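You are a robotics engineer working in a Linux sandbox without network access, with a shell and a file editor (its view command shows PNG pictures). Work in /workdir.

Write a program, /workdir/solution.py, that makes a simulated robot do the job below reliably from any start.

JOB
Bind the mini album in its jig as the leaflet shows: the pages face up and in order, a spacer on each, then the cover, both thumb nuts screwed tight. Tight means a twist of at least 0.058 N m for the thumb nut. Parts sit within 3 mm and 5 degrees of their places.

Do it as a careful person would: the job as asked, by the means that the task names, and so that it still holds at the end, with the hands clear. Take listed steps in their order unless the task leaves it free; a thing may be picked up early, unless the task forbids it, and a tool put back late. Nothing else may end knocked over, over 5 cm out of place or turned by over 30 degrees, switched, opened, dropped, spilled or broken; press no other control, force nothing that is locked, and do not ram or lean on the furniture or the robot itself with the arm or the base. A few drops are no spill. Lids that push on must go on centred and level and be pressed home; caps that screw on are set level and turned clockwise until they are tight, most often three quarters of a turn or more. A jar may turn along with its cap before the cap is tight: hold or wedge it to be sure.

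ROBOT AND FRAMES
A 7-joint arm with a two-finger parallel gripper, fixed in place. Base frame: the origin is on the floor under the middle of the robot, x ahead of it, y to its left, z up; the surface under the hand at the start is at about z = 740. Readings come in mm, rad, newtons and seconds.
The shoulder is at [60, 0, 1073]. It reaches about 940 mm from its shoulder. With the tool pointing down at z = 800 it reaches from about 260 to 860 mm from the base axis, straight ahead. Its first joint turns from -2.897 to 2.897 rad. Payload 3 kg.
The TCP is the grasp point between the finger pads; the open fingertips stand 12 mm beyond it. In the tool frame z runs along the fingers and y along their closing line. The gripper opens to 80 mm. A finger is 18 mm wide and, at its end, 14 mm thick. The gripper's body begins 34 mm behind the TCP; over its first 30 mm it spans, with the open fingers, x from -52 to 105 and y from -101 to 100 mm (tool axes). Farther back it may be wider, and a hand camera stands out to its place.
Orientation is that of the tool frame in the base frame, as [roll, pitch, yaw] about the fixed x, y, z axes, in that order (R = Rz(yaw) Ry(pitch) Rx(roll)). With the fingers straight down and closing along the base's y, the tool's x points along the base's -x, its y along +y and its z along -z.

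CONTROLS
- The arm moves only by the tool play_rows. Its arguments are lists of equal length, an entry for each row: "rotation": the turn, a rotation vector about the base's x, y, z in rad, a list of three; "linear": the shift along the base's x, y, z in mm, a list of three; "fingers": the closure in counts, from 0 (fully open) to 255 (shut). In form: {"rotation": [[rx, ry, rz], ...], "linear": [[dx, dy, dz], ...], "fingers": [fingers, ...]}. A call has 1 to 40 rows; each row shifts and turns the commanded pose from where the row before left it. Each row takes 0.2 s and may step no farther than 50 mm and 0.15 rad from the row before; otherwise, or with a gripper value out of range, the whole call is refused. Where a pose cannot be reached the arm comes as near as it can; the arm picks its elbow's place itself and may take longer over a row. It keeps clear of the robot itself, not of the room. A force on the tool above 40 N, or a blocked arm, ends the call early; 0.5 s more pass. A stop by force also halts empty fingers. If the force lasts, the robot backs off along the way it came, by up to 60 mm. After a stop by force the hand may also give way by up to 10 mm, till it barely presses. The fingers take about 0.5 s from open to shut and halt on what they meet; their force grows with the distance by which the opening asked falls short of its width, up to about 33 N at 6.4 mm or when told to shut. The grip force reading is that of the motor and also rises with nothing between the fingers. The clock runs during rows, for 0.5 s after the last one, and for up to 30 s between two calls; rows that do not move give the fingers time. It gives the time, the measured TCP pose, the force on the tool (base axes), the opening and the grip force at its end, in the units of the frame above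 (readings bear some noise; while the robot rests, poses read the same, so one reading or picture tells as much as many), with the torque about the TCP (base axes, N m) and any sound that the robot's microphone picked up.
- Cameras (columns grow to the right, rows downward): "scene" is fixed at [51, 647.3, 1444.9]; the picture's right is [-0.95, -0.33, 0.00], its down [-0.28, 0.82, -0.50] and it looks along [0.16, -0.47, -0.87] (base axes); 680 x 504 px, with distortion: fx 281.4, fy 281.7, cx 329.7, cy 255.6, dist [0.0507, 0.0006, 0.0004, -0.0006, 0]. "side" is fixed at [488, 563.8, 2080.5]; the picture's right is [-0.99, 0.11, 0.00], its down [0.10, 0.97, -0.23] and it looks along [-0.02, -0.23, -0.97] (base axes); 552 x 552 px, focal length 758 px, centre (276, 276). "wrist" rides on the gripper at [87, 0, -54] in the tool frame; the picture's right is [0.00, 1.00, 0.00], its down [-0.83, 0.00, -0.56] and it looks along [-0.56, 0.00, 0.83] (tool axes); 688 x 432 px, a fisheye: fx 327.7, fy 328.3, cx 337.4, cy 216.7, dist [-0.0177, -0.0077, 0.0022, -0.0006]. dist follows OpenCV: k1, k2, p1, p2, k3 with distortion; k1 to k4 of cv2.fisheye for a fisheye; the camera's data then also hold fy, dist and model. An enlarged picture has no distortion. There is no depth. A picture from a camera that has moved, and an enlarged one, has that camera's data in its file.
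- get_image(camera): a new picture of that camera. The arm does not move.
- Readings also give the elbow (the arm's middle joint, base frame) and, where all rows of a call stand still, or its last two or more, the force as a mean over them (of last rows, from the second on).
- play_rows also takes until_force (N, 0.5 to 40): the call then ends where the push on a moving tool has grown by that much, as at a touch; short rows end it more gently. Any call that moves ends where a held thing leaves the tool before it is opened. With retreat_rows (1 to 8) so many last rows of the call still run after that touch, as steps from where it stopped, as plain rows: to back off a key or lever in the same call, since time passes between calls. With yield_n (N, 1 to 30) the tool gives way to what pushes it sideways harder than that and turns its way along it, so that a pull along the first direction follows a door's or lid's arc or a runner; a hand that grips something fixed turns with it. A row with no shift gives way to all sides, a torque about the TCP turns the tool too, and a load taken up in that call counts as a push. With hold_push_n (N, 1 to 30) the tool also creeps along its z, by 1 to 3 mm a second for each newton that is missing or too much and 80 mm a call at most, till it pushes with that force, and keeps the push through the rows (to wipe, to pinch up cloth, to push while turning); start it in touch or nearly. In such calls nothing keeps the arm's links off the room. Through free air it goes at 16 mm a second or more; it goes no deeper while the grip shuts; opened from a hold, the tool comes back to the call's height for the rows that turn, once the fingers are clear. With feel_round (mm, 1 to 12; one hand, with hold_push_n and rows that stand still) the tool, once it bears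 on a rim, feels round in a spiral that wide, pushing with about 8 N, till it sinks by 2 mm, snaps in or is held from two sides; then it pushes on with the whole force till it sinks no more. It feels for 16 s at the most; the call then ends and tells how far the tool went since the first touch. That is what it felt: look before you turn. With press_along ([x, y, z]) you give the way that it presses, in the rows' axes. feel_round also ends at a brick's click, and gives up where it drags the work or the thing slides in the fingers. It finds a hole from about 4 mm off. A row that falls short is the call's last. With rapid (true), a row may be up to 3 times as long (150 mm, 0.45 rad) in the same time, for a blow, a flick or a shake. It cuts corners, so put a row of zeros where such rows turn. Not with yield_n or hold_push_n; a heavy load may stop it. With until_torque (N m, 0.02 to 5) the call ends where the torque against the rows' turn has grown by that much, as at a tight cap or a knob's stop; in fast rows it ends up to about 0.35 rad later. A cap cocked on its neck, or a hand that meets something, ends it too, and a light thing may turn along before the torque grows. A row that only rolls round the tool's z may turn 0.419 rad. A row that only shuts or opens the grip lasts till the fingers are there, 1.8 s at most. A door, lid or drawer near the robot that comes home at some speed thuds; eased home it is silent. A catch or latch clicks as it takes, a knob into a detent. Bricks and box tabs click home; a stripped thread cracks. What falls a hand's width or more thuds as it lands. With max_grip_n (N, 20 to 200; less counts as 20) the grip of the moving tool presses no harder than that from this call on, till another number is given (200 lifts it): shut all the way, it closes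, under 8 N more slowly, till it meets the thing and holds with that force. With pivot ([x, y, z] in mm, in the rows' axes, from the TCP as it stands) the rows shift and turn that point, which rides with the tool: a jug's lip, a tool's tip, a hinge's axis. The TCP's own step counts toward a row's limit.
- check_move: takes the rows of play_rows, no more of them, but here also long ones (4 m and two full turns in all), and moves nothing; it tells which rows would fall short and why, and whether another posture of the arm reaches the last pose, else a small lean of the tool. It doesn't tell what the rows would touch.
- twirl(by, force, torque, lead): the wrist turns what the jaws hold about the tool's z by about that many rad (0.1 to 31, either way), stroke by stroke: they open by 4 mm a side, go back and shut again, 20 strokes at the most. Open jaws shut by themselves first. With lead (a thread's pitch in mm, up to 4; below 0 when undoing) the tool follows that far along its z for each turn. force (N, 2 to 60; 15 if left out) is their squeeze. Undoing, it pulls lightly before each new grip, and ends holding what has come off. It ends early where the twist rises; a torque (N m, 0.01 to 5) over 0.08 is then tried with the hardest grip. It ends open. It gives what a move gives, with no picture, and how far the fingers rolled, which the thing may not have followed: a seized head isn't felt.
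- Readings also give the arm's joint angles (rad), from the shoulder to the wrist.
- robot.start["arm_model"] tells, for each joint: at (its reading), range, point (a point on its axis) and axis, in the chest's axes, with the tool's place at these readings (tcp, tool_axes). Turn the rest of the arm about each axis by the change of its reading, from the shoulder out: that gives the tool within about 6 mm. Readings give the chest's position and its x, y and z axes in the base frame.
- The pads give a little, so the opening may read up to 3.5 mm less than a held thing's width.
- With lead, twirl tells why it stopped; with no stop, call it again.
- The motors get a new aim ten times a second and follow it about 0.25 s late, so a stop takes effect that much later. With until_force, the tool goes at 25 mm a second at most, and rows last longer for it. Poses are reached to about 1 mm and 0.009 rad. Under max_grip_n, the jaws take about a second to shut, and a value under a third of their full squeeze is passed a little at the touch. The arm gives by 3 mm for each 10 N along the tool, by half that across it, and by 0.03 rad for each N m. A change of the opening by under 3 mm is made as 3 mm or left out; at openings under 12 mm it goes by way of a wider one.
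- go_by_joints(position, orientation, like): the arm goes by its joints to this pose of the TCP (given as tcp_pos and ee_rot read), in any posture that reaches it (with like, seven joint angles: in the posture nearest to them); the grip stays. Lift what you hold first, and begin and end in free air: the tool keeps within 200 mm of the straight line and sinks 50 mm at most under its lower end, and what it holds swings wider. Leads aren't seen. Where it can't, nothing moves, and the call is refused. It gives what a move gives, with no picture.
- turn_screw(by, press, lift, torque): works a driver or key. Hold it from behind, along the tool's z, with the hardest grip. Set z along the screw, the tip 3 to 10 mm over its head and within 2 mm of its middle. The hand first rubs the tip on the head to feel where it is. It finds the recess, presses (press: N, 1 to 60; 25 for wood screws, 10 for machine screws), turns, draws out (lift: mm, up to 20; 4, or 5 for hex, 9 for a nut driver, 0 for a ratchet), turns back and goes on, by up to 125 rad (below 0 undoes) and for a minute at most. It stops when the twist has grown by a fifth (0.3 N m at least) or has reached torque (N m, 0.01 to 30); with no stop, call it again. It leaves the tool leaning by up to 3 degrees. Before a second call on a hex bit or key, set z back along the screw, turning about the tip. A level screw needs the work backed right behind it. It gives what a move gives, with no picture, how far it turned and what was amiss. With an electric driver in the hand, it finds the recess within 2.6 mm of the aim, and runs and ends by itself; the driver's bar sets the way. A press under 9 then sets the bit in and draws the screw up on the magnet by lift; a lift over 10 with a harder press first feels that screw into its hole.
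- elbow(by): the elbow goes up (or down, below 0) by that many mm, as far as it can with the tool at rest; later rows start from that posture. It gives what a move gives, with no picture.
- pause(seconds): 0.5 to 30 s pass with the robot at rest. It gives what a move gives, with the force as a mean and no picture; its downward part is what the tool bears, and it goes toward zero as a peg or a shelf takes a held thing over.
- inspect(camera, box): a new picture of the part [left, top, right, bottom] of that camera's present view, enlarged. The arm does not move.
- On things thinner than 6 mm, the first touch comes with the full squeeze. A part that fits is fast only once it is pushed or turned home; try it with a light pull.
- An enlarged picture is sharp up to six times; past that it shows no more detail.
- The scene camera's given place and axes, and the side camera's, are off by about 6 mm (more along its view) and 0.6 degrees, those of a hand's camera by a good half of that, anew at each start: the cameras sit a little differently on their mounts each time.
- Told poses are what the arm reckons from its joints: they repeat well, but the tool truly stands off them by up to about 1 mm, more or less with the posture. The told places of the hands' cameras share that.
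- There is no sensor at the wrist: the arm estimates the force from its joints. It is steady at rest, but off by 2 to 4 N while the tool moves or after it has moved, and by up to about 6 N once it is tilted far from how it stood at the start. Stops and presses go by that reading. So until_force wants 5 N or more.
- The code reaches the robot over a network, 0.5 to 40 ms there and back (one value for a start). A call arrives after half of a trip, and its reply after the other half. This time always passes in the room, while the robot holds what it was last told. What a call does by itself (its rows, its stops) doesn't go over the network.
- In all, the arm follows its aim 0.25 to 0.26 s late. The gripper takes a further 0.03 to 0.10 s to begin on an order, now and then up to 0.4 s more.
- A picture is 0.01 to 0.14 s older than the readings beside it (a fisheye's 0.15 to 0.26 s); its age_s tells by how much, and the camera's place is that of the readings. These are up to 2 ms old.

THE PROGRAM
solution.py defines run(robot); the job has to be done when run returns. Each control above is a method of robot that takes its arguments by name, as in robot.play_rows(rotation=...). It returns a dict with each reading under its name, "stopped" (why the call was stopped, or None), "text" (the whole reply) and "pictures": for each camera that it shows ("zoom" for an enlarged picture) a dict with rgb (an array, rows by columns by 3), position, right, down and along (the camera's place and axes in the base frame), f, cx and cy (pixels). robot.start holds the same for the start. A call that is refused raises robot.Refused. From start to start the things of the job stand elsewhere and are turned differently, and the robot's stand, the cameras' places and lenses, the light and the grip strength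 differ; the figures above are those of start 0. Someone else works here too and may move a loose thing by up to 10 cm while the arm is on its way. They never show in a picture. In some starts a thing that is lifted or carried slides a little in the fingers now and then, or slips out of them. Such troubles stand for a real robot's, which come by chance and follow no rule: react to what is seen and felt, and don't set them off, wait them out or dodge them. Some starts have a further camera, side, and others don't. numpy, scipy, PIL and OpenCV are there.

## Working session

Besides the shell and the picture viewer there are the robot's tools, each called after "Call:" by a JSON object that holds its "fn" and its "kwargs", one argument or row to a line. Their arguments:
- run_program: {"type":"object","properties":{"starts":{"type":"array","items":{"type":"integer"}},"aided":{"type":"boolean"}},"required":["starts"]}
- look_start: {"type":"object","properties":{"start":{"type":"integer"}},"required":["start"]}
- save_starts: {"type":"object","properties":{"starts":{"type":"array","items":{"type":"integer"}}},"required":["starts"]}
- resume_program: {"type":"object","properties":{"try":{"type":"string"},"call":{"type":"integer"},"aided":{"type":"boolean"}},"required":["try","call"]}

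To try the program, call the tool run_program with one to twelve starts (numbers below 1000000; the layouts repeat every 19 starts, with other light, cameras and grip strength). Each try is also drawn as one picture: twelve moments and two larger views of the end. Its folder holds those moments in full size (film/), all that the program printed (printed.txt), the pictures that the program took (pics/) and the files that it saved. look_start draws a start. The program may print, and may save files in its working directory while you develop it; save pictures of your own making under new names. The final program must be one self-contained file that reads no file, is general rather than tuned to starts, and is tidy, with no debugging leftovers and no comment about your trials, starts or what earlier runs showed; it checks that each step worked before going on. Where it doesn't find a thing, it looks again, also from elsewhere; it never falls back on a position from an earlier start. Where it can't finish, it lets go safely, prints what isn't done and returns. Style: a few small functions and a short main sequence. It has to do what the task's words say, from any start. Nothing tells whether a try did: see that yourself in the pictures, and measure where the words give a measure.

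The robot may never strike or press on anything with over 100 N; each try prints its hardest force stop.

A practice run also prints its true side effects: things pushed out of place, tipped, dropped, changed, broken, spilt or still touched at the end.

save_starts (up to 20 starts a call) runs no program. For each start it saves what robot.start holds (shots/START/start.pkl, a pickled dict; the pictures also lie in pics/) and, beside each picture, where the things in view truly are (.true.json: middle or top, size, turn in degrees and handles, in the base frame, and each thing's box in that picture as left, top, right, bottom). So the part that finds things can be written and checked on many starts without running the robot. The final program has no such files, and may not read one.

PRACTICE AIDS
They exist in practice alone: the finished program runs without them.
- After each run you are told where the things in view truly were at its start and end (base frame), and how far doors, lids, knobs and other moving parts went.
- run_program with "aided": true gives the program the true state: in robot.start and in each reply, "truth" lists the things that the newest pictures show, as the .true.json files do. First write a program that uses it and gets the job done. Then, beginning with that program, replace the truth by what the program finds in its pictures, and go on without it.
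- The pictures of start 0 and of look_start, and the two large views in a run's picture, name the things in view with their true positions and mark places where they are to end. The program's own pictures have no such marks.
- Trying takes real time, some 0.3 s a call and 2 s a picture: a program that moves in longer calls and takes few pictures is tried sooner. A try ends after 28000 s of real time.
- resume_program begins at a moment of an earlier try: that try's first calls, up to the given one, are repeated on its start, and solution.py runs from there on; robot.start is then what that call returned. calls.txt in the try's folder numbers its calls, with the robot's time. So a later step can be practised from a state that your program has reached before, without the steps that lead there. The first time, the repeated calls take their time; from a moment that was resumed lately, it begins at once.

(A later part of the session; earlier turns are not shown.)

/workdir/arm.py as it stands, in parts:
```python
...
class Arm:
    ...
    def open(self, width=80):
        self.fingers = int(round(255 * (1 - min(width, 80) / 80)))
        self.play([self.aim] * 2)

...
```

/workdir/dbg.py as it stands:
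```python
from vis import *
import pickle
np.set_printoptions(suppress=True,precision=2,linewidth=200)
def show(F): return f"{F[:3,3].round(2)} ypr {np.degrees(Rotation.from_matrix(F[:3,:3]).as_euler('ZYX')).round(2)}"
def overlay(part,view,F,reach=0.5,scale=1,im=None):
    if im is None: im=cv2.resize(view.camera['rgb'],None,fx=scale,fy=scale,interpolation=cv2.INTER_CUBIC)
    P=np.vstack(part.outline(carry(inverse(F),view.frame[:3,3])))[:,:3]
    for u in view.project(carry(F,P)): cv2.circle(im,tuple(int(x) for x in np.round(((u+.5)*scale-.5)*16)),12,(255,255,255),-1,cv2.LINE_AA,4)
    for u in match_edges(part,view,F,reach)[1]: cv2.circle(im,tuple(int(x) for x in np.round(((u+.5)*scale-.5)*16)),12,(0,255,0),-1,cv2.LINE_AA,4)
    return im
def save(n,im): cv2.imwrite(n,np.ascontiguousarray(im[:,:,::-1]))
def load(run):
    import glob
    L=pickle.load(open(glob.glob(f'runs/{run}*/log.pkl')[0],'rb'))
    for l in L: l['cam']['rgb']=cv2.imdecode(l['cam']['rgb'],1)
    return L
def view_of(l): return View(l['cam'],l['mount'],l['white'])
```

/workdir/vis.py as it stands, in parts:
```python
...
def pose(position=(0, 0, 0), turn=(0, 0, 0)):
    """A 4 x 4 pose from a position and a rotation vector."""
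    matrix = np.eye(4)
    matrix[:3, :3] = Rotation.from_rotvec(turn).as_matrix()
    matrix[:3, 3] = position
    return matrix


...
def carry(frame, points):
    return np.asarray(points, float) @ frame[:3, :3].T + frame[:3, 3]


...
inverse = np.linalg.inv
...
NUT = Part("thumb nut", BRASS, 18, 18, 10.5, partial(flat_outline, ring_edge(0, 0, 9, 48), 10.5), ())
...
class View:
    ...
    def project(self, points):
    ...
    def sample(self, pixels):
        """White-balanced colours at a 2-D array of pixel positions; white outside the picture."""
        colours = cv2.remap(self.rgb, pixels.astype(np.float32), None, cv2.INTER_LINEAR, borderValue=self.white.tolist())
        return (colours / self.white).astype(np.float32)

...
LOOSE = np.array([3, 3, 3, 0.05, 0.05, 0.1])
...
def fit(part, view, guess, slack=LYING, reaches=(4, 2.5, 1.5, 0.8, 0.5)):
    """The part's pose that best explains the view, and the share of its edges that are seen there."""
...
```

Call:
{"fn": "run_program", "kwargs": {
  "starts": [22,24,26,31,32,34,35,36]
}}

```text
start 22: the program ran to its end; ended at 34 s after 20 calls; force stops 0; side effects: none; picture: runs/013_start22/film.png
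truly, at the start (base frame, mm): heart page middle [-13.0, 483.0, 755.0], turned 13.0 degrees; spacer strip middle [180.0, 317.0, 754.0], turned -17.0 degrees; star page middle [411.0, 399.0, 755.0], turned -12.0 degrees; spacer strip middle [190.0, 350.0, 754.0], turned -17.0 degrees; leaf page middle [4.0, 395.0, 755.0], turned 10.0 degrees; spacer strip middle [200.0, 382.0, 754.0], turned -17.0 degrees; butterfly page middle [439.0, 577.0, 755.0], turned -6.0 degrees; spacer strip middle [210.0, 415.0, 754.0], turned -17.0 degrees; flower page middle [-30.0, 572.0, 755.0], turned 9.0 degrees; spacer strip middle [219.0, 448.0, 754.0], turned -17.0 degrees; album cover middle [425.0, 488.0, 753.0], turned -8.0 degrees; thumb nut middle [106.0, 447.0, 746.0], turned 7.0 degrees; thumb nut middle [230.0, 586.0, 746.0], turned -69.0 degrees; page rest middle [-13.0, 483.0, 746.0], turned 11.0 degrees; moon hanger middle [-480.0, 669.0, 780.0], turned 0.0 degrees; notched rail middle [-480.0, 597.0, 762.0], turned 0.0 degrees
truly, at the end (base frame, mm): heart page middle [-13.0, 483.0, 755.0], turned 13.0 degrees; spacer strip middle [180.0, 317.0, 754.0], turned -17.0 degrees; star page middle [411.0, 399.0, 755.0], turned -12.0 degrees; spacer strip middle [190.0, 350.0, 754.0], turned -17.0 degrees; leaf page middle [4.0, 395.0, 755.0], turned 10.0 degrees; spacer strip middle [200.0, 382.0, 754.0], turned -17.0 degrees; butterfly page middle [439.0, 577.0, 755.0], turned -6.0 degrees; spacer strip middle [210.0, 415.0, 754.0], turned -17.0 degrees; flower page middle [-30.0, 572.0, 755.0], turned 9.0 degrees; spacer strip middle [219.0, 448.0, 754.0], turned -17.0 degrees; album cover middle [425.0, 488.0, 753.0], turned -8.0 degrees; thumb nut middle [106.0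, 447.0, 746.0], turned 7.0 degrees; thumb nut middle [230.0, 586.0, 746.0], turned -69.0 degrees; leaflet middle [179.0, 758.0, 873.0], turned 4.0 degrees; album back middle [213.0, 528.0, 778.0], turned 0.0 degrees; page rest middle [425.0, 488.0, 746.0], turned -9.0 degrees

start 24: the program ran to its end; ended at 38 s after 22 calls; force stops 0; side effects: none; picture: runs/013_start24/film.png
truly, at the start (base frame, mm): heart page middle [218.0, 456.0, 755.0], turned -44.0 degrees; spacer strip middle [319.0, 201.0, 754.0], turned -32.0 degrees; star page middle [496.0, 78.0, 755.0], turned -43.0 degrees; spacer strip middle [337.0, 230.0, 754.0], turned -32.0 degrees; leaf page middle [154.0, 393.0, 755.0], turned -47.0 degrees; spacer strip middle [355.0, 259.0, 754.0], turned -32.0 degrees; butterfly page middle [612.0, 216.0, 755.0], turned -37.0 degrees; spacer strip middle [373.0, 287.0, 754.0], turned -32.0 degrees; flower page middle [283.0, 519.0, 755.0], turned -48.0 degrees; spacer strip middle [392.0, 316.0, 754.0], turned -32.0 degrees; album cover middle [554.0, 147.0, 753.0], turned -39.0 degrees; thumb nut middle [455.0, 451.0, 746.0], turned -90.0 degrees; thumb nut middle [540.0, 373.0, 746.0], turned -166.0 degrees; page rest middle [554.0, 147.0, 746.0], turned -40.0 degrees; spacer rest middle [355.0, 259.0, 746.0], turned -32.0 degrees; album back middle [453.0, 364.0, 778.0], turned -45.0 degrees
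truly, at the end (base frame, mm): heart page middle [218.0, 456.0, 755.0], turned -44.0 degrees; spacer strip middle [319.0, 201.0, 754.0], turned -32.0 degrees; star page middle [496.0, 78.0, 755.0], turned -43.0 degrees; spacer strip middle [337.0, 230.0, 754.0], turned -32.0 degrees; leaf page middle [154.0, 393.0, 755.0], turned -47.0 degrees; spacer strip middle [355.0, 259.0, 754.0], turned -32.0 degrees; butterfly page middle [612.0, 216.0, 755.0], turned -37.0 degrees; spacer strip middle [373.0, 287.0, 754.0], turned -32.0 degrees; flower page middle [283.0, 519.0, 755.0], turned -48.0 degrees; spacer strip middle [392.0, 316.0, 754.0], turned -32.0 degrees; album cover middle [554.0, 147.0, 753.0], turned -39.0 degrees; thumb nut middle [455.0, 451.0, 746.0], turned -90.0 degrees; thumb nut middle [540.0, 373.0, 746.0], turned -166.0 degrees; page rest middle [554.0, 147.0, 746.0], turned -40.0 degrees; spacer rest middle [355.0, 259.0, 746.0], turned -32.0 degrees; album back middle [453.0, 364.0, 778.0], turned -45.0 degrees

start 26: the program ran to its end; ended at 37 s after 22 calls; force stops 1, the hardest at 56 N; side effects: none; picture: runs/013_start26/film.png
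truly, at the start (base frame, mm): heart page middle [223.0, 452.0, 755.0], turned -40.0 degrees; spacer strip middle [306.0, 208.0, 754.0], turned -28.0 degrees; star page middle [464.0, 85.0, 755.0], turned -48.0 degrees; spacer strip middle [322.0, 238.0, 754.0], turned -28.0 degrees; leaf page middle [164.0, 385.0, 755.0], turned -43.0 degrees; spacer strip middle [338.0, 268.0, 754.0], turned -28.0 degrees; butterfly page middle [592.0, 211.0, 755.0], turned -42.0 degrees; spacer strip middle [354.0, 298.0, 754.0], turned -28.0 degrees; flower page middle [283.0, 519.0, 755.0], turned -44.0 degrees; spacer strip middle [370.0, 328.0, 754.0], turned -28.0 degrees; album cover middle [528.0, 148.0, 753.0], turned -44.0 degrees; thumb nut middle [500.0, 436.0, 746.0], turned 55.0 degrees; thumb nut middle [642.0, 118.0, 746.0], turned 124.0 degrees; album back middle [453.0, 364.0, 778.0], turned -45.0 degrees; page rest middle [223.0, 452.0, 746.0], turned -42.0 degrees; spacer rest middle [338.0, 268.0, 746.0], turned -28.0 degrees
truly, at the end (base frame, mm): heart page middle [223.0, 452.0, 755.0], turned -40.0 degrees; spacer strip middle [306.0, 208.0, 754.0], turned -28.0 degrees; star page middle [464.0, 85.0, 755.0], turned -48.0 degrees; spacer strip middle [322.0, 238.0, 754.0], turned -28.0 degrees; leaf page middle [164.0, 385.0, 755.0], turned -43.0 degrees; spacer strip middle [338.0, 268.0, 754.0], turned -28.0 degrees; butterfly page middle [592.0, 211.0, 755.0], turned -42.0 degrees; spacer strip middle [354.0, 298.0, 754.0], turned -28.0 degrees; flower page middle [283.0, 519.0, 755.0], turned -44.0 degrees; spacer strip middle [370.0, 328.0, 754.0], turned -28.0 degrees; album cover middle [528.0, 148.0, 753.0], turned -44.0 degrees; thumb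 nut middle [500.0, 436.0, 746.0], turned 55.0 degrees; thumb nut middle [642.0, 118.0, 746.0], turned 124.0 degrees; page rest middle [528.0, 148.0, 746.0], turned -45.0 degrees; spacer rest middle [338.0, 268.0, 746.0], turned -28.0 degrees; album back middle [453.0, 364.0, 778.0], turned -45.0 degrees

start 31: the program ran to its end; ended at 33 s after 22 calls; force stops 0; side effects: none; picture: runs/013_start31/film.png
truly, at the start (base frame, mm): heart page middle [244.0, 491.0, 755.0], turned -43.0 degrees; spacer strip middle [359.0, 151.0, 754.0], turned -22.0 degrees; star page middle [495.0, 59.0, 755.0], turned -47.0 degrees; spacer strip middle [371.0, 183.0, 754.0], turned -22.0 degrees; leaf page middle [180.0, 427.0, 755.0], turned -46.0 degrees; spacer strip middle [384.0, 214.0, 754.0], turned -22.0 degrees; butterfly page middle [620.0, 188.0, 755.0], turned -41.0 degrees; spacer strip middle [396.0, 246.0, 754.0], turned -22.0 degrees; flower page middle [307.0, 555.0, 755.0], turned -47.0 degrees; spacer strip middle [409.0, 278.0, 754.0], turned -22.0 degrees; album cover middle [558.0, 124.0, 753.0], turned -43.0 degrees; thumb nut middle [486.0, 470.0, 746.0], turned -115.0 degrees; thumb nut middle [711.0, 389.0, 746.0], turned -80.0 degrees; spacer rest middle [384.0, 214.0, 746.0], turned -22.0 degrees; album back middle [453.0, 364.0, 778.0], turned -45.0 degrees; page rest middle [558.0, 124.0, 746.0], turned -44.0 degrees
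truly, at the end (base frame, mm): heart page middle [244.0, 491.0, 755.0], turned -43.0 degrees; spacer strip middle [359.0, 151.0, 754.0], turned -22.0 degrees; star page middle [495.0, 59.0, 755.0], turned -47.0 degrees; spacer strip middle [371.0, 183.0, 754.0], turned -22.0 degrees; leaf page middle [180.0, 427.0, 755.0], turned -46.0 degrees; spacer strip middle [384.0, 214.0, 754.0], turned -22.0 degrees; butterfly page middle [620.0, 188.0, 755.0], turned -41.0 degrees; spacer strip middle [396.0, 246.0, 754.0], turned -22.0 degrees; flower page middle [307.0, 555.0, 755.0], turned -47.0 degrees; spacer strip middle [409.0, 278.0, 754.0], turned -22.0 degrees; album cover middle [558.0, 124.0, 753.0], turned -43.0 degrees; thumb nut middle [486.0, 470.0, 746.0], turned -115.0 degrees; thumb nut middle [711.0, 389.0, 746.0], turned -80.0 degrees; leaflet middle [562.0, 590.0, 873.0], turned -48.0 degrees; album back middle [453.0, 364.0, 778.0], turned -45.0 degrees; page rest middle [244.0, 491.0, 746.0], turned -45.0 degrees

start 32: the program ran to its end; ended at 34 s after 20 calls; force stops 0; side effects: none; picture: runs/013_start32/film.png
truly, at the start (base frame, mm): heart page middle [271.0, 460.0, 755.0], turned -51.0 degrees; spacer strip middle [302.0, 237.0, 754.0], turned -46.0 degrees; star page middle [462.0, 80.0, 755.0], turned -50.0 degrees; spacer strip middle [326.0, 261.0, 754.0], turned -46.0 degrees; leaf page middle [199.0, 406.0, 755.0], turned -54.0 degrees; spacer strip middle [351.0, 284.0, 754.0], turned -46.0 degrees; butterfly page middle [594.0, 202.0, 755.0], turned -44.0 degrees; spacer strip middle [375.0, 308.0, 754.0], turned -46.0 degrees; flower page middle [344.0, 514.0, 755.0], turned -55.0 degrees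; spacer strip middle [400.0, 332.0, 754.0], turned -46.0 degrees; album cover middle [528.0, 141.0, 753.0], turned -46.0 degrees; thumb nut middle [547.0, 438.0, 746.0], turned 33.0 degrees; thumb nut middle [509.0, 421.0, 746.0], turned -65.0 degrees; page rest middle [271.0, 460.0, 746.0], turned -53.0 degrees; pine tree card middle [74.0, 892.0, 791.0], turned -45.0 degrees
truly, at the end (base frame, mm): heart page middle [271.0, 460.0, 755.0], turned -51.0 degrees; spacer strip middle [302.0, 237.0, 754.0], turned -46.0 degrees; star page middle [462.0, 80.0, 755.0], turned -50.0 degrees; spacer strip middle [326.0, 261.0, 754.0], turned -46.0 degrees; leaf page middle [199.0, 406.0, 755.0], turned -54.0 degrees; spacer strip middle [351.0, 284.0, 754.0], turned -46.0 degrees; butterfly page middle [594.0, 202.0, 755.0], turned -44.0 degrees; spacer strip middle [375.0, 308.0, 754.0], turned -46.0 degrees; flower page middle [344.0, 514.0, 755.0], turned -55.0 degrees; spacer strip middle [400.0, 332.0, 754.0], turned -46.0 degrees; album cover middle [528.0, 141.0, 753.0], turned -46.0 degrees; thumb nut middle [547.0, 438.0, 746.0], turned 33.0 degrees; thumb nut middle [509.0, 421.0, 746.0], turned -65.0 degrees; leaflet middle [666.0, 512.0, 873.0], turned -47.0 degrees; album back middle [453.0, 364.0, 778.0], turned -45.0 degrees; spacer rest middle [350.0, 284.0, 746.0], turned -46.0 degrees

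start 34: the program ran to its end; ended at 35 s after 20 calls; force stops 0; side effects: none; picture: runs/013_start34/film.png
truly, at the start (base frame, mm): heart page middle [383.0, -210.0, 755.0], turned -139.0 degrees; spacer strip middle [174.0, -274.0, 754.0], turned -127.0 degrees; star page middle [10.0, -488.0, 755.0], turned -141.0 degrees; spacer strip middle [201.0, -295.0, 754.0], turned -127.0 degrees; leaf page middle [326.0, -140.0, 755.0], turned -142.0 degrees; spacer strip middle [228.0, -315.0, 754.0], turned -127.0 degrees; butterfly page middle [131.0, -621.0, 755.0], turned -135.0 degrees; spacer strip middle [256.0, -336.0, 754.0], turned -127.0 degrees; flower page middle [440.0, -279.0, 755.0], turned -143.0 degrees; spacer strip middle [283.0, -357.0, 754.0], turned -127.0 degrees; album cover middle [71.0, -554.0, 753.0], turned -137.0 degrees; thumb nut middle [307.0, -540.0, 746.0], turned -48.0 degrees; thumb nut middle [106.0, -351.0, 746.0], turned 149.0 degrees; page rest middle [383.0, -210.0, 746.0], turned -141.0 degrees; spacer rest middle [228.0, -315.0, 746.0], turned -127.0 degrees; album back middle [293.0, -453.0, 778.0], turned -135.0 degrees
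truly, at the end (base frame, mm): heart page middle [383.0, -210.0, 755.0], turned -139.0 degrees; spacer strip middle [174.0, -274.0, 754.0], turned -127.0 degrees; star page middle [10.0, -488.0, 755.0], turned -141.0 degrees; spacer strip middle [201.0, -295.0, 754.0], turned -127.0 degrees; leaf page middle [326.0, -140.0, 755.0], turned -142.0 degrees; spacer strip middle [228.0, -315.0, 754.0], turned -127.0 degrees; butterfly page middle [131.0, -621.0, 755.0], turned -135.0 degrees; spacer strip middle [256.0, -336.0, 754.0], turned -127.0 degrees; flower page middle [440.0, -279.0, 755.0], turned -143.0 degrees; spacer strip middle [283.0, -357.0, 754.0], turned -127.0 degrees; album cover middle [71.0, -554.0, 753.0], turned -137.0 degrees; thumb nut middle [307.0, -540.0, 746.0], turned -48.0 degrees; thumb nut middle [106.0, -351.0, 746.0], turned 149.0 degrees; spacer rest middle [228.0, -315.0, 746.0], turned -127.0 degrees; album back middle [293.0, -453.0, 778.0], turned -135.0 degrees; page rest middle [71.0, -554.0, 746.0], turned -138.0 degrees

start 35: the program ran to its end; ended at 33 s after 20 calls; force stops 0; side effects: none; picture: runs/013_start35/film.png
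truly, at the start (base frame, mm): heart page middle [445.0, 432.0, 755.0], turned -27.0 degrees; spacer strip middle [471.0, 156.0, 754.0], turned -34.0 degrees; star page middle [620.0, 52.0, 755.0], turned -53.0 degrees; spacer strip middle [490.0, 185.0, 754.0], turned -34.0 degrees; leaf page middle [401.0, 354.0, 755.0], turned -30.0 degrees; spacer strip middle [509.0, 213.0, 754.0], turned -34.0 degrees; butterfly page middle [758.0, 167.0, 755.0], turned -47.0 degrees; spacer strip middle [528.0, 241.0, 754.0], turned -34.0 degrees; flower page middle [489.0, 511.0, 755.0], turned -31.0 degrees; spacer strip middle [546.0, 270.0, 754.0], turned -34.0 degrees; album cover middle [689.0, 110.0, 753.0], turned -49.0 degrees; thumb nut middle [636.0, 457.0, 746.0], turned 44.0 degrees; thumb nut middle [734.0, 384.0, 746.0], turned 55.0 degrees; spacer rest middle [509.0, 213.0, 746.0], turned -34.0 degrees; page rest middle [445.0, 432.0, 746.0], turned -29.0 degrees; album back middle [630.0, 329.0, 778.0], turned -45.0 degrees
truly, at the end (base frame, mm): heart page middle [445.0, 432.0, 755.0], turned -27.0 degrees; spacer strip middle [471.0, 156.0, 754.0], turned -34.0 degrees; star page middle [620.0, 52.0, 755.0], turned -53.0 degrees; spacer strip middle [490.0, 185.0, 754.0], turned -34.0 degrees; leaf page middle [401.0, 354.0, 755.0], turned -30.0 degrees; spacer strip middle [509.0, 213.0, 754.0], turned -34.0 degrees; butterfly page middle [758.0, 167.0, 755.0], turned -47.0 degrees; spacer strip middle [528.0, 241.0, 754.0], turned -34.0 degrees; flower page middle [489.0, 511.0, 755.0], turned -31.0 degrees; spacer strip middle [546.0, 270.0, 754.0], turned -34.0 degrees; album cover middle [689.0, 110.0, 753.0], turned -49.0 degrees; thumb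 nut middle [636.0, 457.0, 746.0], turned 44.0 degrees; thumb nut middle [734.0, 384.0, 746.0], turned 55.0 degrees; album back middle [630.0, 329.0, 778.0], turned -45.0 degrees; page rest middle [445.0, 432.0, 746.0], turned -29.0 degrees; leaflet middle [783.0, 568.0, 873.0], turned -34.0 degrees

start 36: the program ran to its end; ended at 33 s after 20 calls; force stops 0; side effects: none; picture: runs/013_start36/film.png
truly, at the start (base frame, mm): heart page middle [378.0, 542.0, 755.0], turned -52.0 degrees; spacer strip middle [408.0, 242.0, 754.0], turned -42.0 degrees; star page middle [595.0, 122.0, 755.0], turned -47.0 degrees; spacer strip middle [431.0, 267.0, 754.0], turned -42.0 degrees; leaf page middle [305.0, 489.0, 755.0], turned -55.0 degrees; spacer strip middle [454.0, 293.0, 754.0], turned -42.0 degrees; butterfly page middle [720.0, 252.0, 755.0], turned -41.0 degrees; spacer strip middle [476.0, 318.0, 754.0], turned -42.0 degrees; flower page middle [451.0, 595.0, 755.0], turned -56.0 degrees; spacer strip middle [499.0, 343.0, 754.0], turned -42.0 degrees; album cover middle [658.0, 187.0, 753.0], turned -43.0 degrees; thumb nut middle [528.0, 519.0, 746.0], turned -30.0 degrees; thumb nut middle [458.0, 446.0, 746.0], turned -109.0 degrees; page rest middle [378.0, 542.0, 746.0], turned -54.0 degrees; spacer rest middle [454.0, 293.0, 746.0], turned -42.0 degrees; album back middle [559.0, 400.0, 778.0], turned -45.0 degrees
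truly, at the end (base frame, mm): heart page middle [378.0, 542.0, 755.0], turned -52.0 degrees; spacer strip middle [408.0, 242.0, 754.0], turned -42.0 degrees; star page middle [595.0, 122.0, 755.0], turned -47.0 degrees; spacer strip middle [431.0, 267.0, 754.0], turned -42.0 degrees; leaf page middle [305.0, 489.0, 755.0], turned -55.0 degrees; spacer strip middle [454.0, 293.0, 754.0], turned -42.0 degrees; butterfly page middle [720.0, 252.0, 755.0], turned -41.0 degrees; spacer strip middle [476.0, 318.0, 754.0], turned -42.0 degrees; flower page middle [451.0, 595.0, 755.0], turned -56.0 degrees; spacer strip middle [499.0, 343.0, 754.0], turned -42.0 degrees; album cover middle [658.0, 187.0, 753.0], turned -43.0 degrees; thumb nut middle [528.0, 519.0, 746.0], turned -30.0 degrees; thumb nut middle [458.0, 446.0, 746.0], turned -109.0 degrees; album back middle [559.0, 400.0, 778.0], turned -45.0 degrees; spacer rest middle [454.0, 293.0, 746.0], turned -42.0 degrees; page rest middle [378.0, 542.0, 746.0], turned -54.0 degrees
```

```bash
cd /workdir && for d in runs/013_*; do echo $d; grep -v "^\[-1\]" $d/notes.txt | cut -c1-200; done
cat > t16.py <<'E'
from dbg import *
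import glob
ims=[]
for d in sorted(glob.glob('runs/013_*')):
    L=load(d[5:]); album=pickle.load(open(d+'/album.pkl','rb'))
    for l in L[8:]:
        v=view_of(l); c=carry(inverse(album),l['tag'][:3,3])
        t=np.arange(-150,151,1.0); x,y=np.meshgrid(t+c[0],-t+c[1])
        P=carry(album,np.dstack([x,y,0*x-19]))
        im=np.clip(v.sample(v.project(P))*190,0,255).astype(np.uint8).copy()
        cv2.putText(im,f"{d[-2:]} {c[0]:.0f},{c[1]:.0f}",(5,295),0,0.5,(255,0,0),1)
        ims.append(im)
while len(ims)%6: ims.append(ims[0]*0)
save('v/a.png',np.vstack([np.hstack(ims[i:i+6]) for i in range(0,len(ims),6)]))
E
python t16.py
```

```text
runs/013_start22
[0] album 0.96 0.98 [210.56 528.44 759.97] ypr [ 0.11 -0.01 -0.01]
[6] mount [-1.78 -1.29  1.61] ypr [ 0.34 -0.09 -0.01] album [213.08 527.84 758.89] ypr [ 0.06  0.04 -0.1 ]
[7] cand 0.76 0.88 [18.1 59.  -8.9]
[8]    above 1.0 [16.9 58.9 -9.7] short [-0. -0.  0.] [1.679, 0.93, -0.724, 0.827, 0.353, 1.993, -0.449]
[8] cand 0.7 1.0 [ -1.8 240.7  -7. ]
[9]    above 0.0 [ -1.8 240.7  -7. ] short [  19. -168.    0.] [1.52, 1.101, -0.654, 0.435, 0.4, 2.154, -0.379]
[9] cand 0.53 0.44 [ 264.8 -122.    -7.7]
[9] cand 0.5 0.42 [146.6 -96.8  -7.4]
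runs/013_start24
[0] album 0.96 0.98 [454.63 365.54 757.3 ] ypr [134.94  -0.01   0.01]
[6] mount [-2.28 -1.81  0.65] ypr [-0.11  0.06  0.08] album [453.32 363.23 758.78] ypr [-44.7   -0.09  -0.08]
[7] cand 0.84 1.0 [56.  68.  -8.5]
[8]    above 1.0 [56.6 67.4 -8.8] short [0. 0. 0.] [0.789, 0.846, -0.208, 0.819, 0.077, 1.984, -0.164]
[8] cand 0.81 1.0 [-59.4  62.5  -8.3]
[9]    above 0.94 [-59.3  63.2  -9.5] short [1. 1. 0.] [0.92, 0.78, -0.154, 0.925, 0.113, 1.944, 0.01]
[9] cand 0.53 0.48 [ 296.3 -152.7   -8.6]
[9] cand 0.49 0.56 [ 174.9 -156.4   -6.4]
[10]    above 0.46 [ 170.6 -154.9   -6.2] short [-0.  1.  0.] [0.768, 0.091, -0.347, 1.979, -0.145, 1.548, -0.335]
runs/013_start26
[0] album 0.95 0.94 [455.57 363.18 757.52] ypr [134.81  -0.     0.02]
[6] mount [-1.44  1.93  0.77] ypr [-0.19  0.35  0.49] album [453.19 363.76 758.75] ypr [-44.94  -0.03  -0.05]
[7] cand 0.85 1.0 [-17.   83.7  -8.6]
[8]    above 0.96 [-16.4  83.6  -7.8] short [ 1. -1. -0.] [0.904, 1.068, -0.464, 0.45, 0.363, 2.161, -0.094]
[8] cand 0.8 1.0 [307.2 -41.6  -7.5]
[8] STOP stopped in row 11: the force on the tool passed its limit at 56 N (the readings are from after the stop); the commanded pose is now the measured one [654.6, 202.2, 1048.6] [-2.0, 0.7, 0.3] 80
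[9]    above 1.0 [308.4 -42.2  -8.8] short [-22.  49.  -0.] [0.82, 0.688, -0.642, 1.227, 0.127, 1.77, -0.581]
[9] cand 0.53 0.42 [ 270.  -176.3   -7.9]
[9] cand 0.5 0.58 [ 149.  -169.8   -6.5]
[10]    above 0.37 [ 145.5 -168.    -5.7] short [ 0.  0. -0.] [1.103, 0.024, -0.642, 2.063, -0.14, 1.534, -0.291]
runs/013_start31
[0] album 0.96 0.97 [453.85 366.77 756.94] ypr [134.75   0.     0.01]
[6] mount [-1.67 -0.55 -0.55] ypr [-0.04 -0.07  0.26] album [453.73 363.48 758.85] ypr [-44.92  -0.02  -0.06]
[7] cand 0.86 1.0 [-52.1  98.3  -8.4]
[8]    above 0.92 [-51.9  96.3  -8.6] short [ -9. -14.  -0.] [0.915, 1.023, -0.304, 0.511, 0.243, 2.129, -0.03]
[8] cand 0.81 0.94 [164.3 200.   -7.8]
[9]    above 0.31 [164.7 199.3  -7.8] short [-230.   64.   -0.] [0.895, 1.051, -0.29, 0.456, 0.237, 2.152, -0.028]
[9] cand 0.68 0.63 [-70.1 243.6  -7.1]
[10]    above 0.0 [-70.1 243.6  -7.1] short [-102. -125.   -0.] [0.902, 1.059, -0.279, 0.438, 0.237, 2.159, -0.009]
[10] cand 0.51 0.5 [ 309.2 -170.1   -8.4]
runs/013_start32
[0] album 0.94 0.9 [453.11 362.21 752.76] ypr [136.08  -0.01   0.02]
[6] mount [-2.04 -0.95 -4.1 ] ypr [ 0.13  0.51 -0.39] album [452.87 364.36 758.74] ypr [-44.7    0.03  -0.1 ]
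[7] cand 0.77 1.0 [ 13.9 118.2  -7.9]
[8]    above 1.0 [ 14.9 117.8  -9.2] short [-27. -24.   0.] [0.908, 1.101, -0.656, 0.426, 0.499, 2.185, -0.171]
[8] cand 0.75 1.0 [-1.  79.2 -8.4]
[9]    above 1.0 [-0.2 79.8 -9.5] short [-27. -24.  -0.] [1.189, 0.761, -0.7, 1.117, 0.353, 1.901, -0.241]
[9] cand 0.55 0.4 [ 89.5 262.6  -7.5]
[9] cand 0.55 0.48 [ 271.  -183.    -7.9]
runs/013_start34
[0] album 0.95 0.9 [ 294.65 -452.55  755.25] ypr [44.09 -0.    0.01]
[6] mount [-0.44 -1.27 -3.7 ] ypr [ 0.11 -0.21 -0.13] album [ 293.05 -453.5   758.77] ypr [-135.     -0.02   -0.02]
[7] cand 0.87 1.0 [53.1 71.  -8.9]
[8]    above 1.0 [53.1 70.4 -7.4] short [-0. -0.  0.] [-0.557, 0.883, -0.932, 1.054, 0.407, 1.909, -0.583]
[8] cand 0.82 1.0 [  60.9 -206.    -8.7]
[9]    above 1.0 [  60.7 -206.    -7.8] short [1. 0. 1.] [0.637, 0.443, -1.988, 2.281, 0.094, 1.459, -0.719]
[9] cand 0.74 0.5 [ 36.4 274.   -5.9]
[9] cand 0.51 0.48 [ 290.8 -163.    -7.6]
runs/013_start35
[0] album 0.94 0.93 [630.27 327.65 751.32] ypr [134.45  -0.     0.  ]
[6] mount [ 0.2   0.2  -4.11] ypr [-0.48 -0.05 -0.09] album [630.19 328.18 758.65] ypr [-44.68  -0.02  -0.08]
[7] cand 0.86 1.0 [ 34.4 111.9  -8.5]
[8]    above 1.0 [ 35.  113.   -9.6] short [-122.  -86.    0.] [0.632, 1.025, -0.237, 0.501, 0.051, 2.1, -0.318]
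[8] cand 0.86 1.0 [-86.1  94.4  -7.8]
[9]    above 1.0 [-85.6  95.9  -9.2] short [-122.  -87.   -0.] [0.798, 0.684, -0.145, 1.091, 0.03, 1.869, -0.127]
[9] cand 0.52 0.44 [ 253.7 -194.8   -8.1]
[9] cand 0.5 0.46 [ 133.6 -177.5   -6.5]
runs/013_start36
[0] album 0.95 0.98 [560.04 396.86 758.97] ypr [135.53  -0.01   0.01]
[6] mount [1.4  1.47 1.76] ypr [ 0.14 -0.09  0.01] album [559.39 399.45 758.6 ] ypr [-45.16  -0.05  -0.05]
[7] cand 0.88 1.0 [-104.9   61.7   -7.4]
[8]    above 0.98 [-105.7   61.    -8.1] short [-18. -94.  -0.] [0.843, 0.984, -0.241, 0.572, 0.164, 2.093, -0.079]
[8] cand 0.75 0.65 [-102.2  -38.6   -9.2]
[9]    above 0.79 [-103.8  -38.1   -9.3] short [-18. -94.   0.] [0.929, 0.417, -0.216, 1.518, 0.054, 1.71, -0.08]
[9] cand 0.51 0.48 [ 287.5 -154.    -8.2]
[9] cand 0.5 0.42 [ 166.4 -149.9   -6.4]
```

View /workdir/v/a.png

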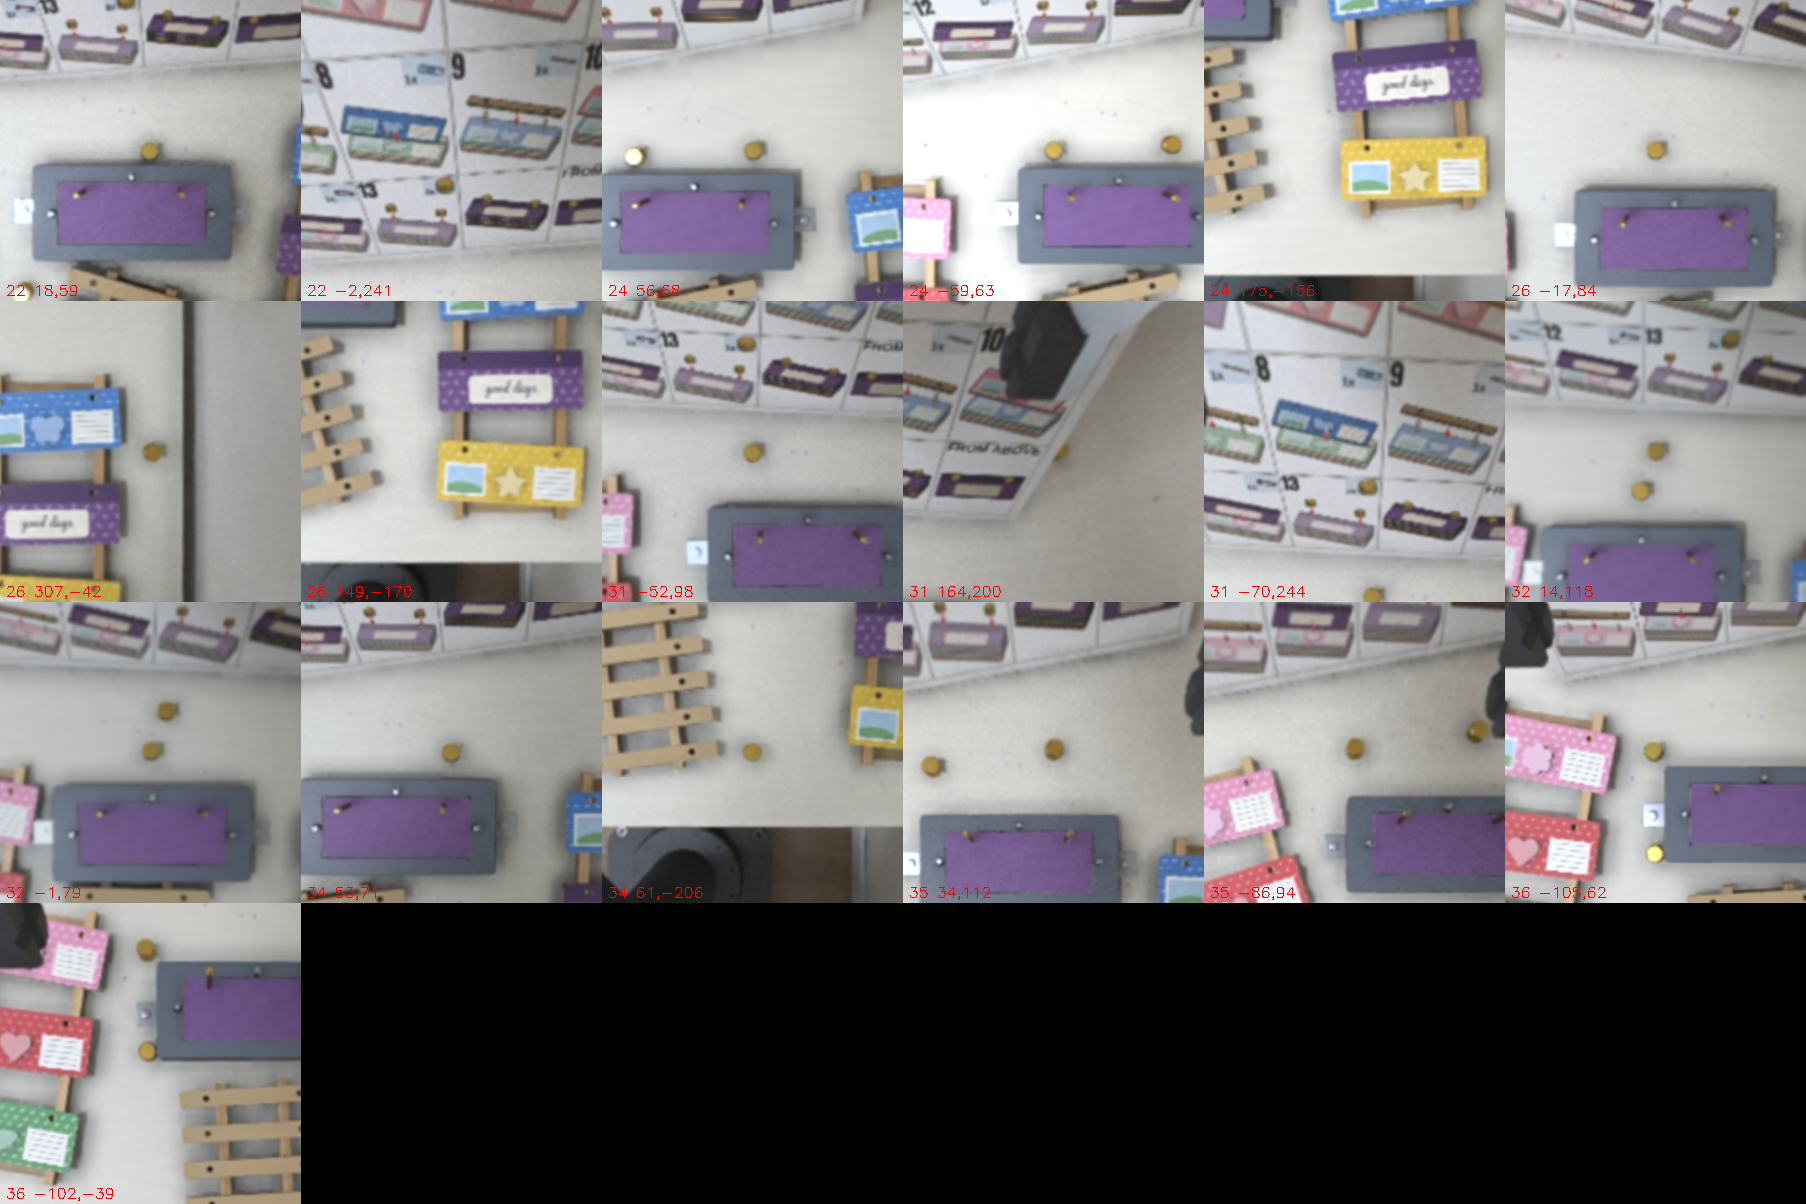

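```bash
cd /workdir && cat > t17.py <<'E'
from dbg import *
import glob
ims=[]
for n in (22,31,35,26):
    L=load(f'013_start{n}'); ims.append(L[7]['cam']['rgb']); print((L[7]['tool']-L[7]['aim'])[:3,3])
save('v/a.png',np.vstack([np.hstack(ims[:2]),np.hstack(ims[2:])]))
E
python t17.py
```

```text
[ 0.   0.4 -0.2]
[-0.   0.1 -0. ]
[0.2 0.4 0.3]
[-0.1  0.3 -0.2]
```

View /workdir/v/a.png

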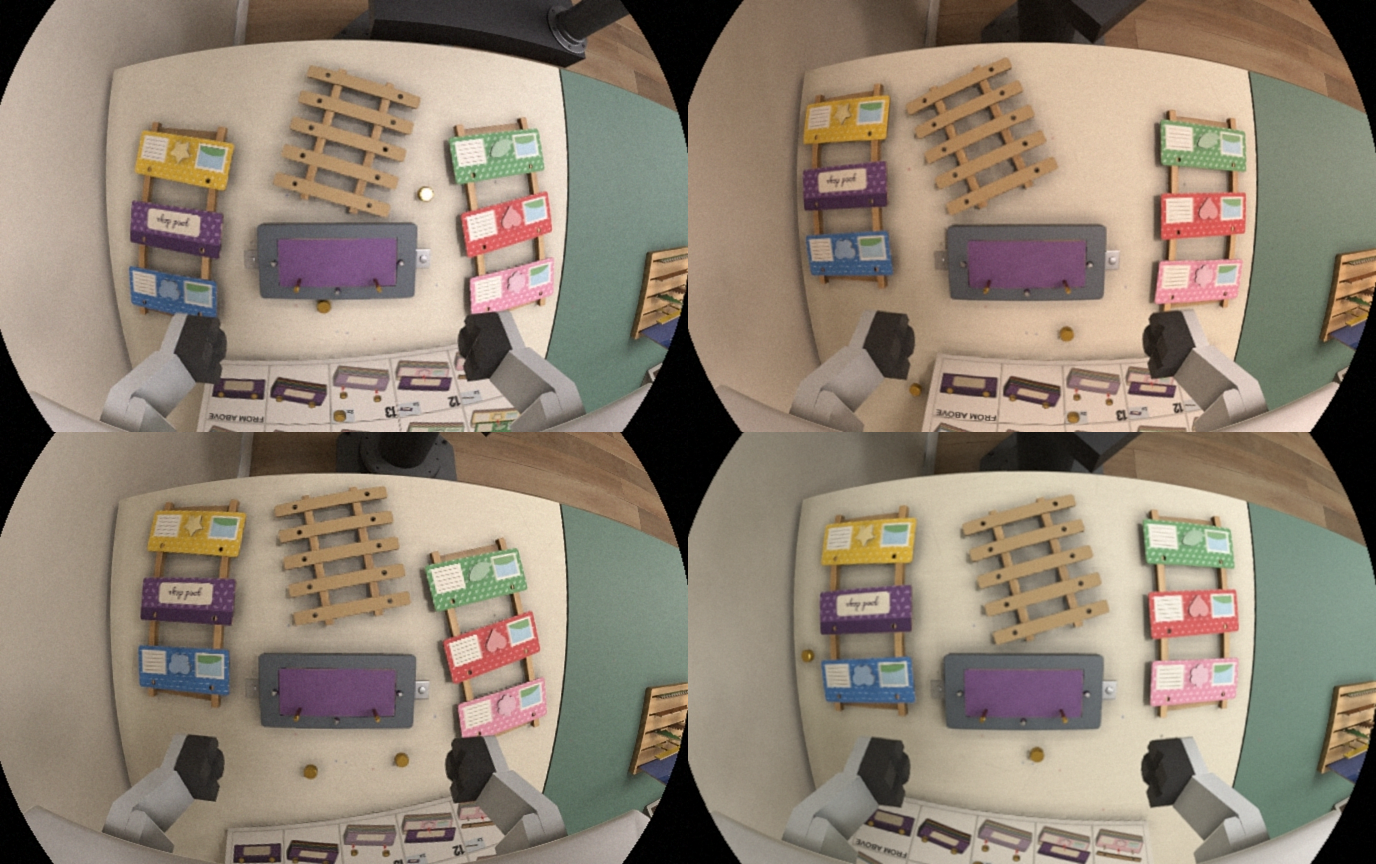

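```bash
cd /workdir && cat runs/010_start0/notes.txt | cut -c1-160 | head -12; cat runs/011_start0/notes.txt | cut -c1-160 | head -12; cat > t18.py <<'E'
from dbg import *
L=load('010')
for i,l in enumerate(L): print(i,l['cam']['rgb'].shape,l['tool'][:3,3])
ims=[cv2.resize(L[i]['cam']['rgb'],None,fx=560/L[i]['cam']['rgb'].shape[0],fy=560/L[i]['cam']['rgb'].shape[0]) for i in (1,2,3,4)]
save('v/a.png',np.hstack(ims))
E
python t18.py
```

```text
[0] seen thumb nut [(0.81, 1.0, [-44.0, 99.0, -8.0]), (0.75, 1.0, [-245.0, 72.0, -8.0]), (0.64, 0.23, [18.0, 253.0, -8.0])]
[1] close thumb nut 0.94 [597.53 429.89 749.62] ypr [-44.92  -0.     0.  ] twist -2.24 1.429
[1] nut width 0.0 2.8
[3] 0 [-0.5  0.2  0.1] [-0.8, 0.7, 1.5]
[3] -2 [-0.5  0.2  0.1] [-2.3, 0.1, 2.1]
[3] -4 [-0.3  0.1 -0. ] [-1.3, 0.6, 2.1]
[4] clock: 547.5
tcp_pos: [541.6, 375.7, 814.1]
ee_rot: [3.138, 0.004, 2.354]
force: [-0.9, -0.7, 0.1]
mean force: [-0.87, -0.67, 0.06]
moment: [0.19, 0.09, 0.03]
[-1] STOP stopped in row 13: the force on the tool changed by as much as was asked; the commanded pose now lies on the row's line, as far along as the tool got 
[-1] nut approach [597.5, 430.3, 764.9] [0.0, 0.4, 2.5] [-0.15, 0.17, 0.01]
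[-1] 0.058 764.4 0.035 2 the twist at the wrist rose to the torque asked for [605.4, 311.9, 808.4] [-0.04, 0.04, -0.01] {}
[0] 0.075 775.0 0.035 2 the twist at the wrist rose to the torque asked for [605.4, 312.2, 808.4] [-0.05, 0.12, 0.05] {}
[1] 0.1 792.1 0.209 2 the twist at the wrist rose to the torque asked for [605.8, 312.8, 808.7] [0.0, 0.38, 0.14] {}
[2] 0.13 819.3 3.002 3 None [605.4, 311.5, 808.7] [-0.15, 0.27, 0.13] {}
[3] 0.17 849.7 2.793 4 the twist at the wrist rose to the torque asked for [605.6, 311.4, 808.8] [0.07, 0.07, 0.05] {}
[4] 0.22 871.2 3.002 3 None [606.0, 310.9, 809.2] [0.13, 0.11, 0.1] {}
[5] 0.3 893.6 3.002 3 None [606.1, 310.9, 809.2] [0.05, 0.09, 0.08] {}
[6] 0.4 915.9 3.002 3 None [606.0, 311.0, 809.9] [-0.02, 0.09, 0.09] {}
[7] 0.6 936.8 3.002 3 None [606.3, 311.3, 809.9] [-0.02, 0.04, 0.01] {}
[8] 1.0 958.0 3.002 3 None [605.6, 311.5, 810.0] [-0.01, -0.14, 0.08] {}
0 (432, 688, 3) [ 530.5  301.  1048.2]
1 (688, 688, 3) [597.7 430.9 815. ]
2 (688, 688, 3) [541.4 376.  820.5]
3 (688, 688, 3) [541.4 376.  820.5]
4 (688, 688, 3) [541.8 375.7 812.6]
5 (688, 688, 3) [541.6 375.7 814.1]
6 (432, 688, 3) [ 531.4  301.1 1048.7]
7 (688, 688, 3) [436.  553.2 815.3]
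8 (688, 688, 3) [605.9 312.  820.1]
9 (688, 688, 3) [605.9 312.  820.1]
10 (688, 688, 3) [606.2 311.7 813.7]
11 (688, 688, 3) [605.6 310.8 811.6]
12 (688, 688, 3) [605.9 312.3 810.2]
13 (688, 688, 3) [606.2 310.9 809.2]
14 (688, 688, 3) [559.4 328.7 814.7]
```

View /workdir/v/a.png

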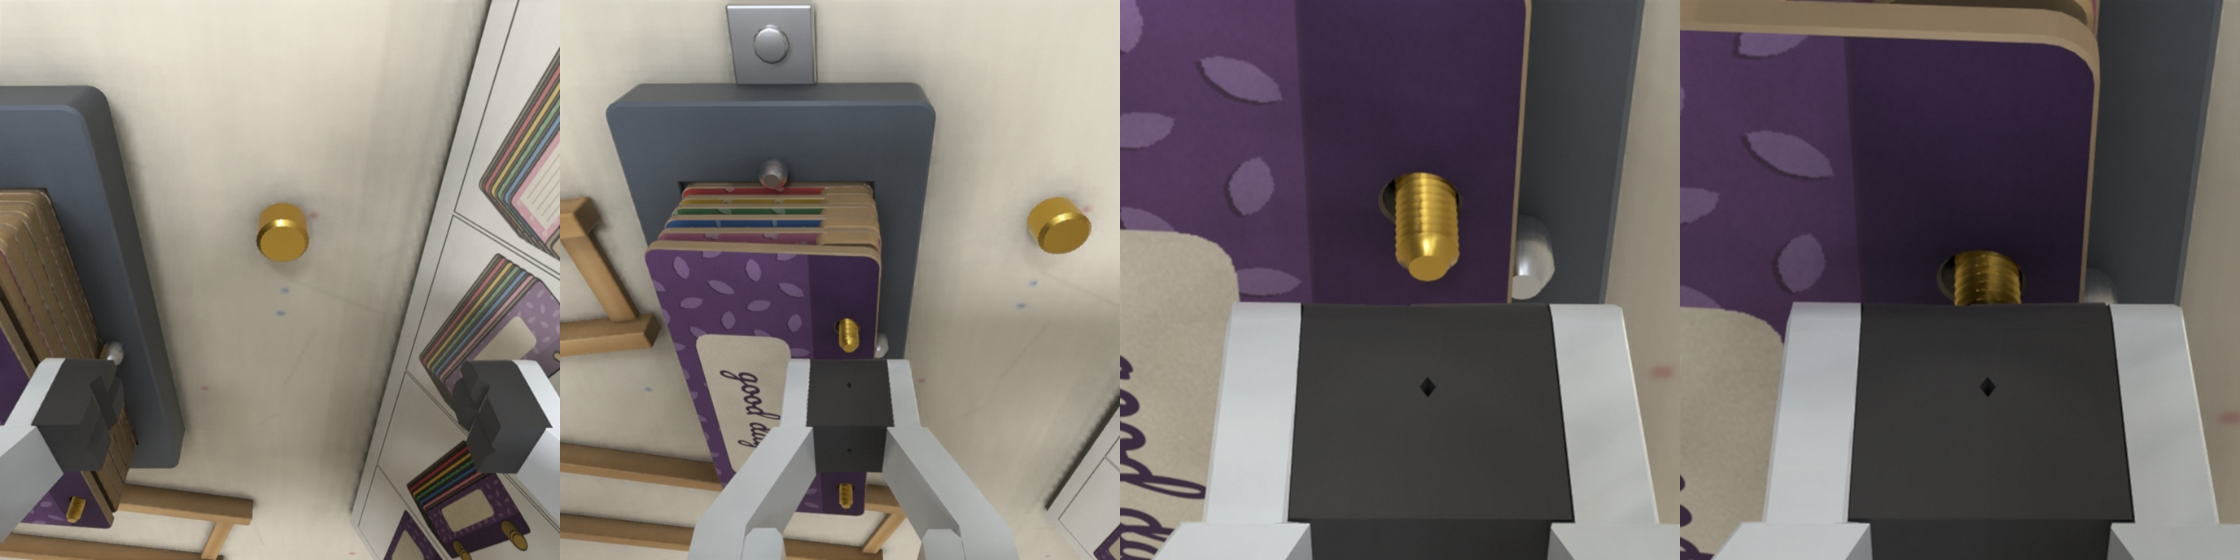

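```bash
cd /workdir && cat > t18.py <<'E'
from dbg import *
L=load('010')
ims=[]
for i in (9,10,11,13):
    v=view_of(L[i]); g=L[i]['tool']@np.linalg.inv(pose((0,0,6.5),(0,np.pi,0)))
    f,s=fit(NUT,v,g,LOOSE*[1,1,1,.01,.01,1],(2.5,1.5,.8,.5)); print(i,s,show(np.linalg.inv(g)@f))
    ims.append(cv2.resize(overlay(NUT,v,f),(560,560)))
save('v/a.png',np.hstack(ims))
E
python t18.py
```

```text
9 0.10416666666666666 [ 1.38  0.17 -2.81] ypr [ 0.01 -0.    0.  ]
10 0.20833333333333331 [ 0.13  0.04 -1.03] ypr [ 0.19 -0.   -0.  ]
11 0.12499999999999999 [0. 0. 0.] ypr [-0.  0.  0.]
13 0.0625 [ 0.05 -1.18 -0.2 ] ypr [-0.  0.  0.]
```

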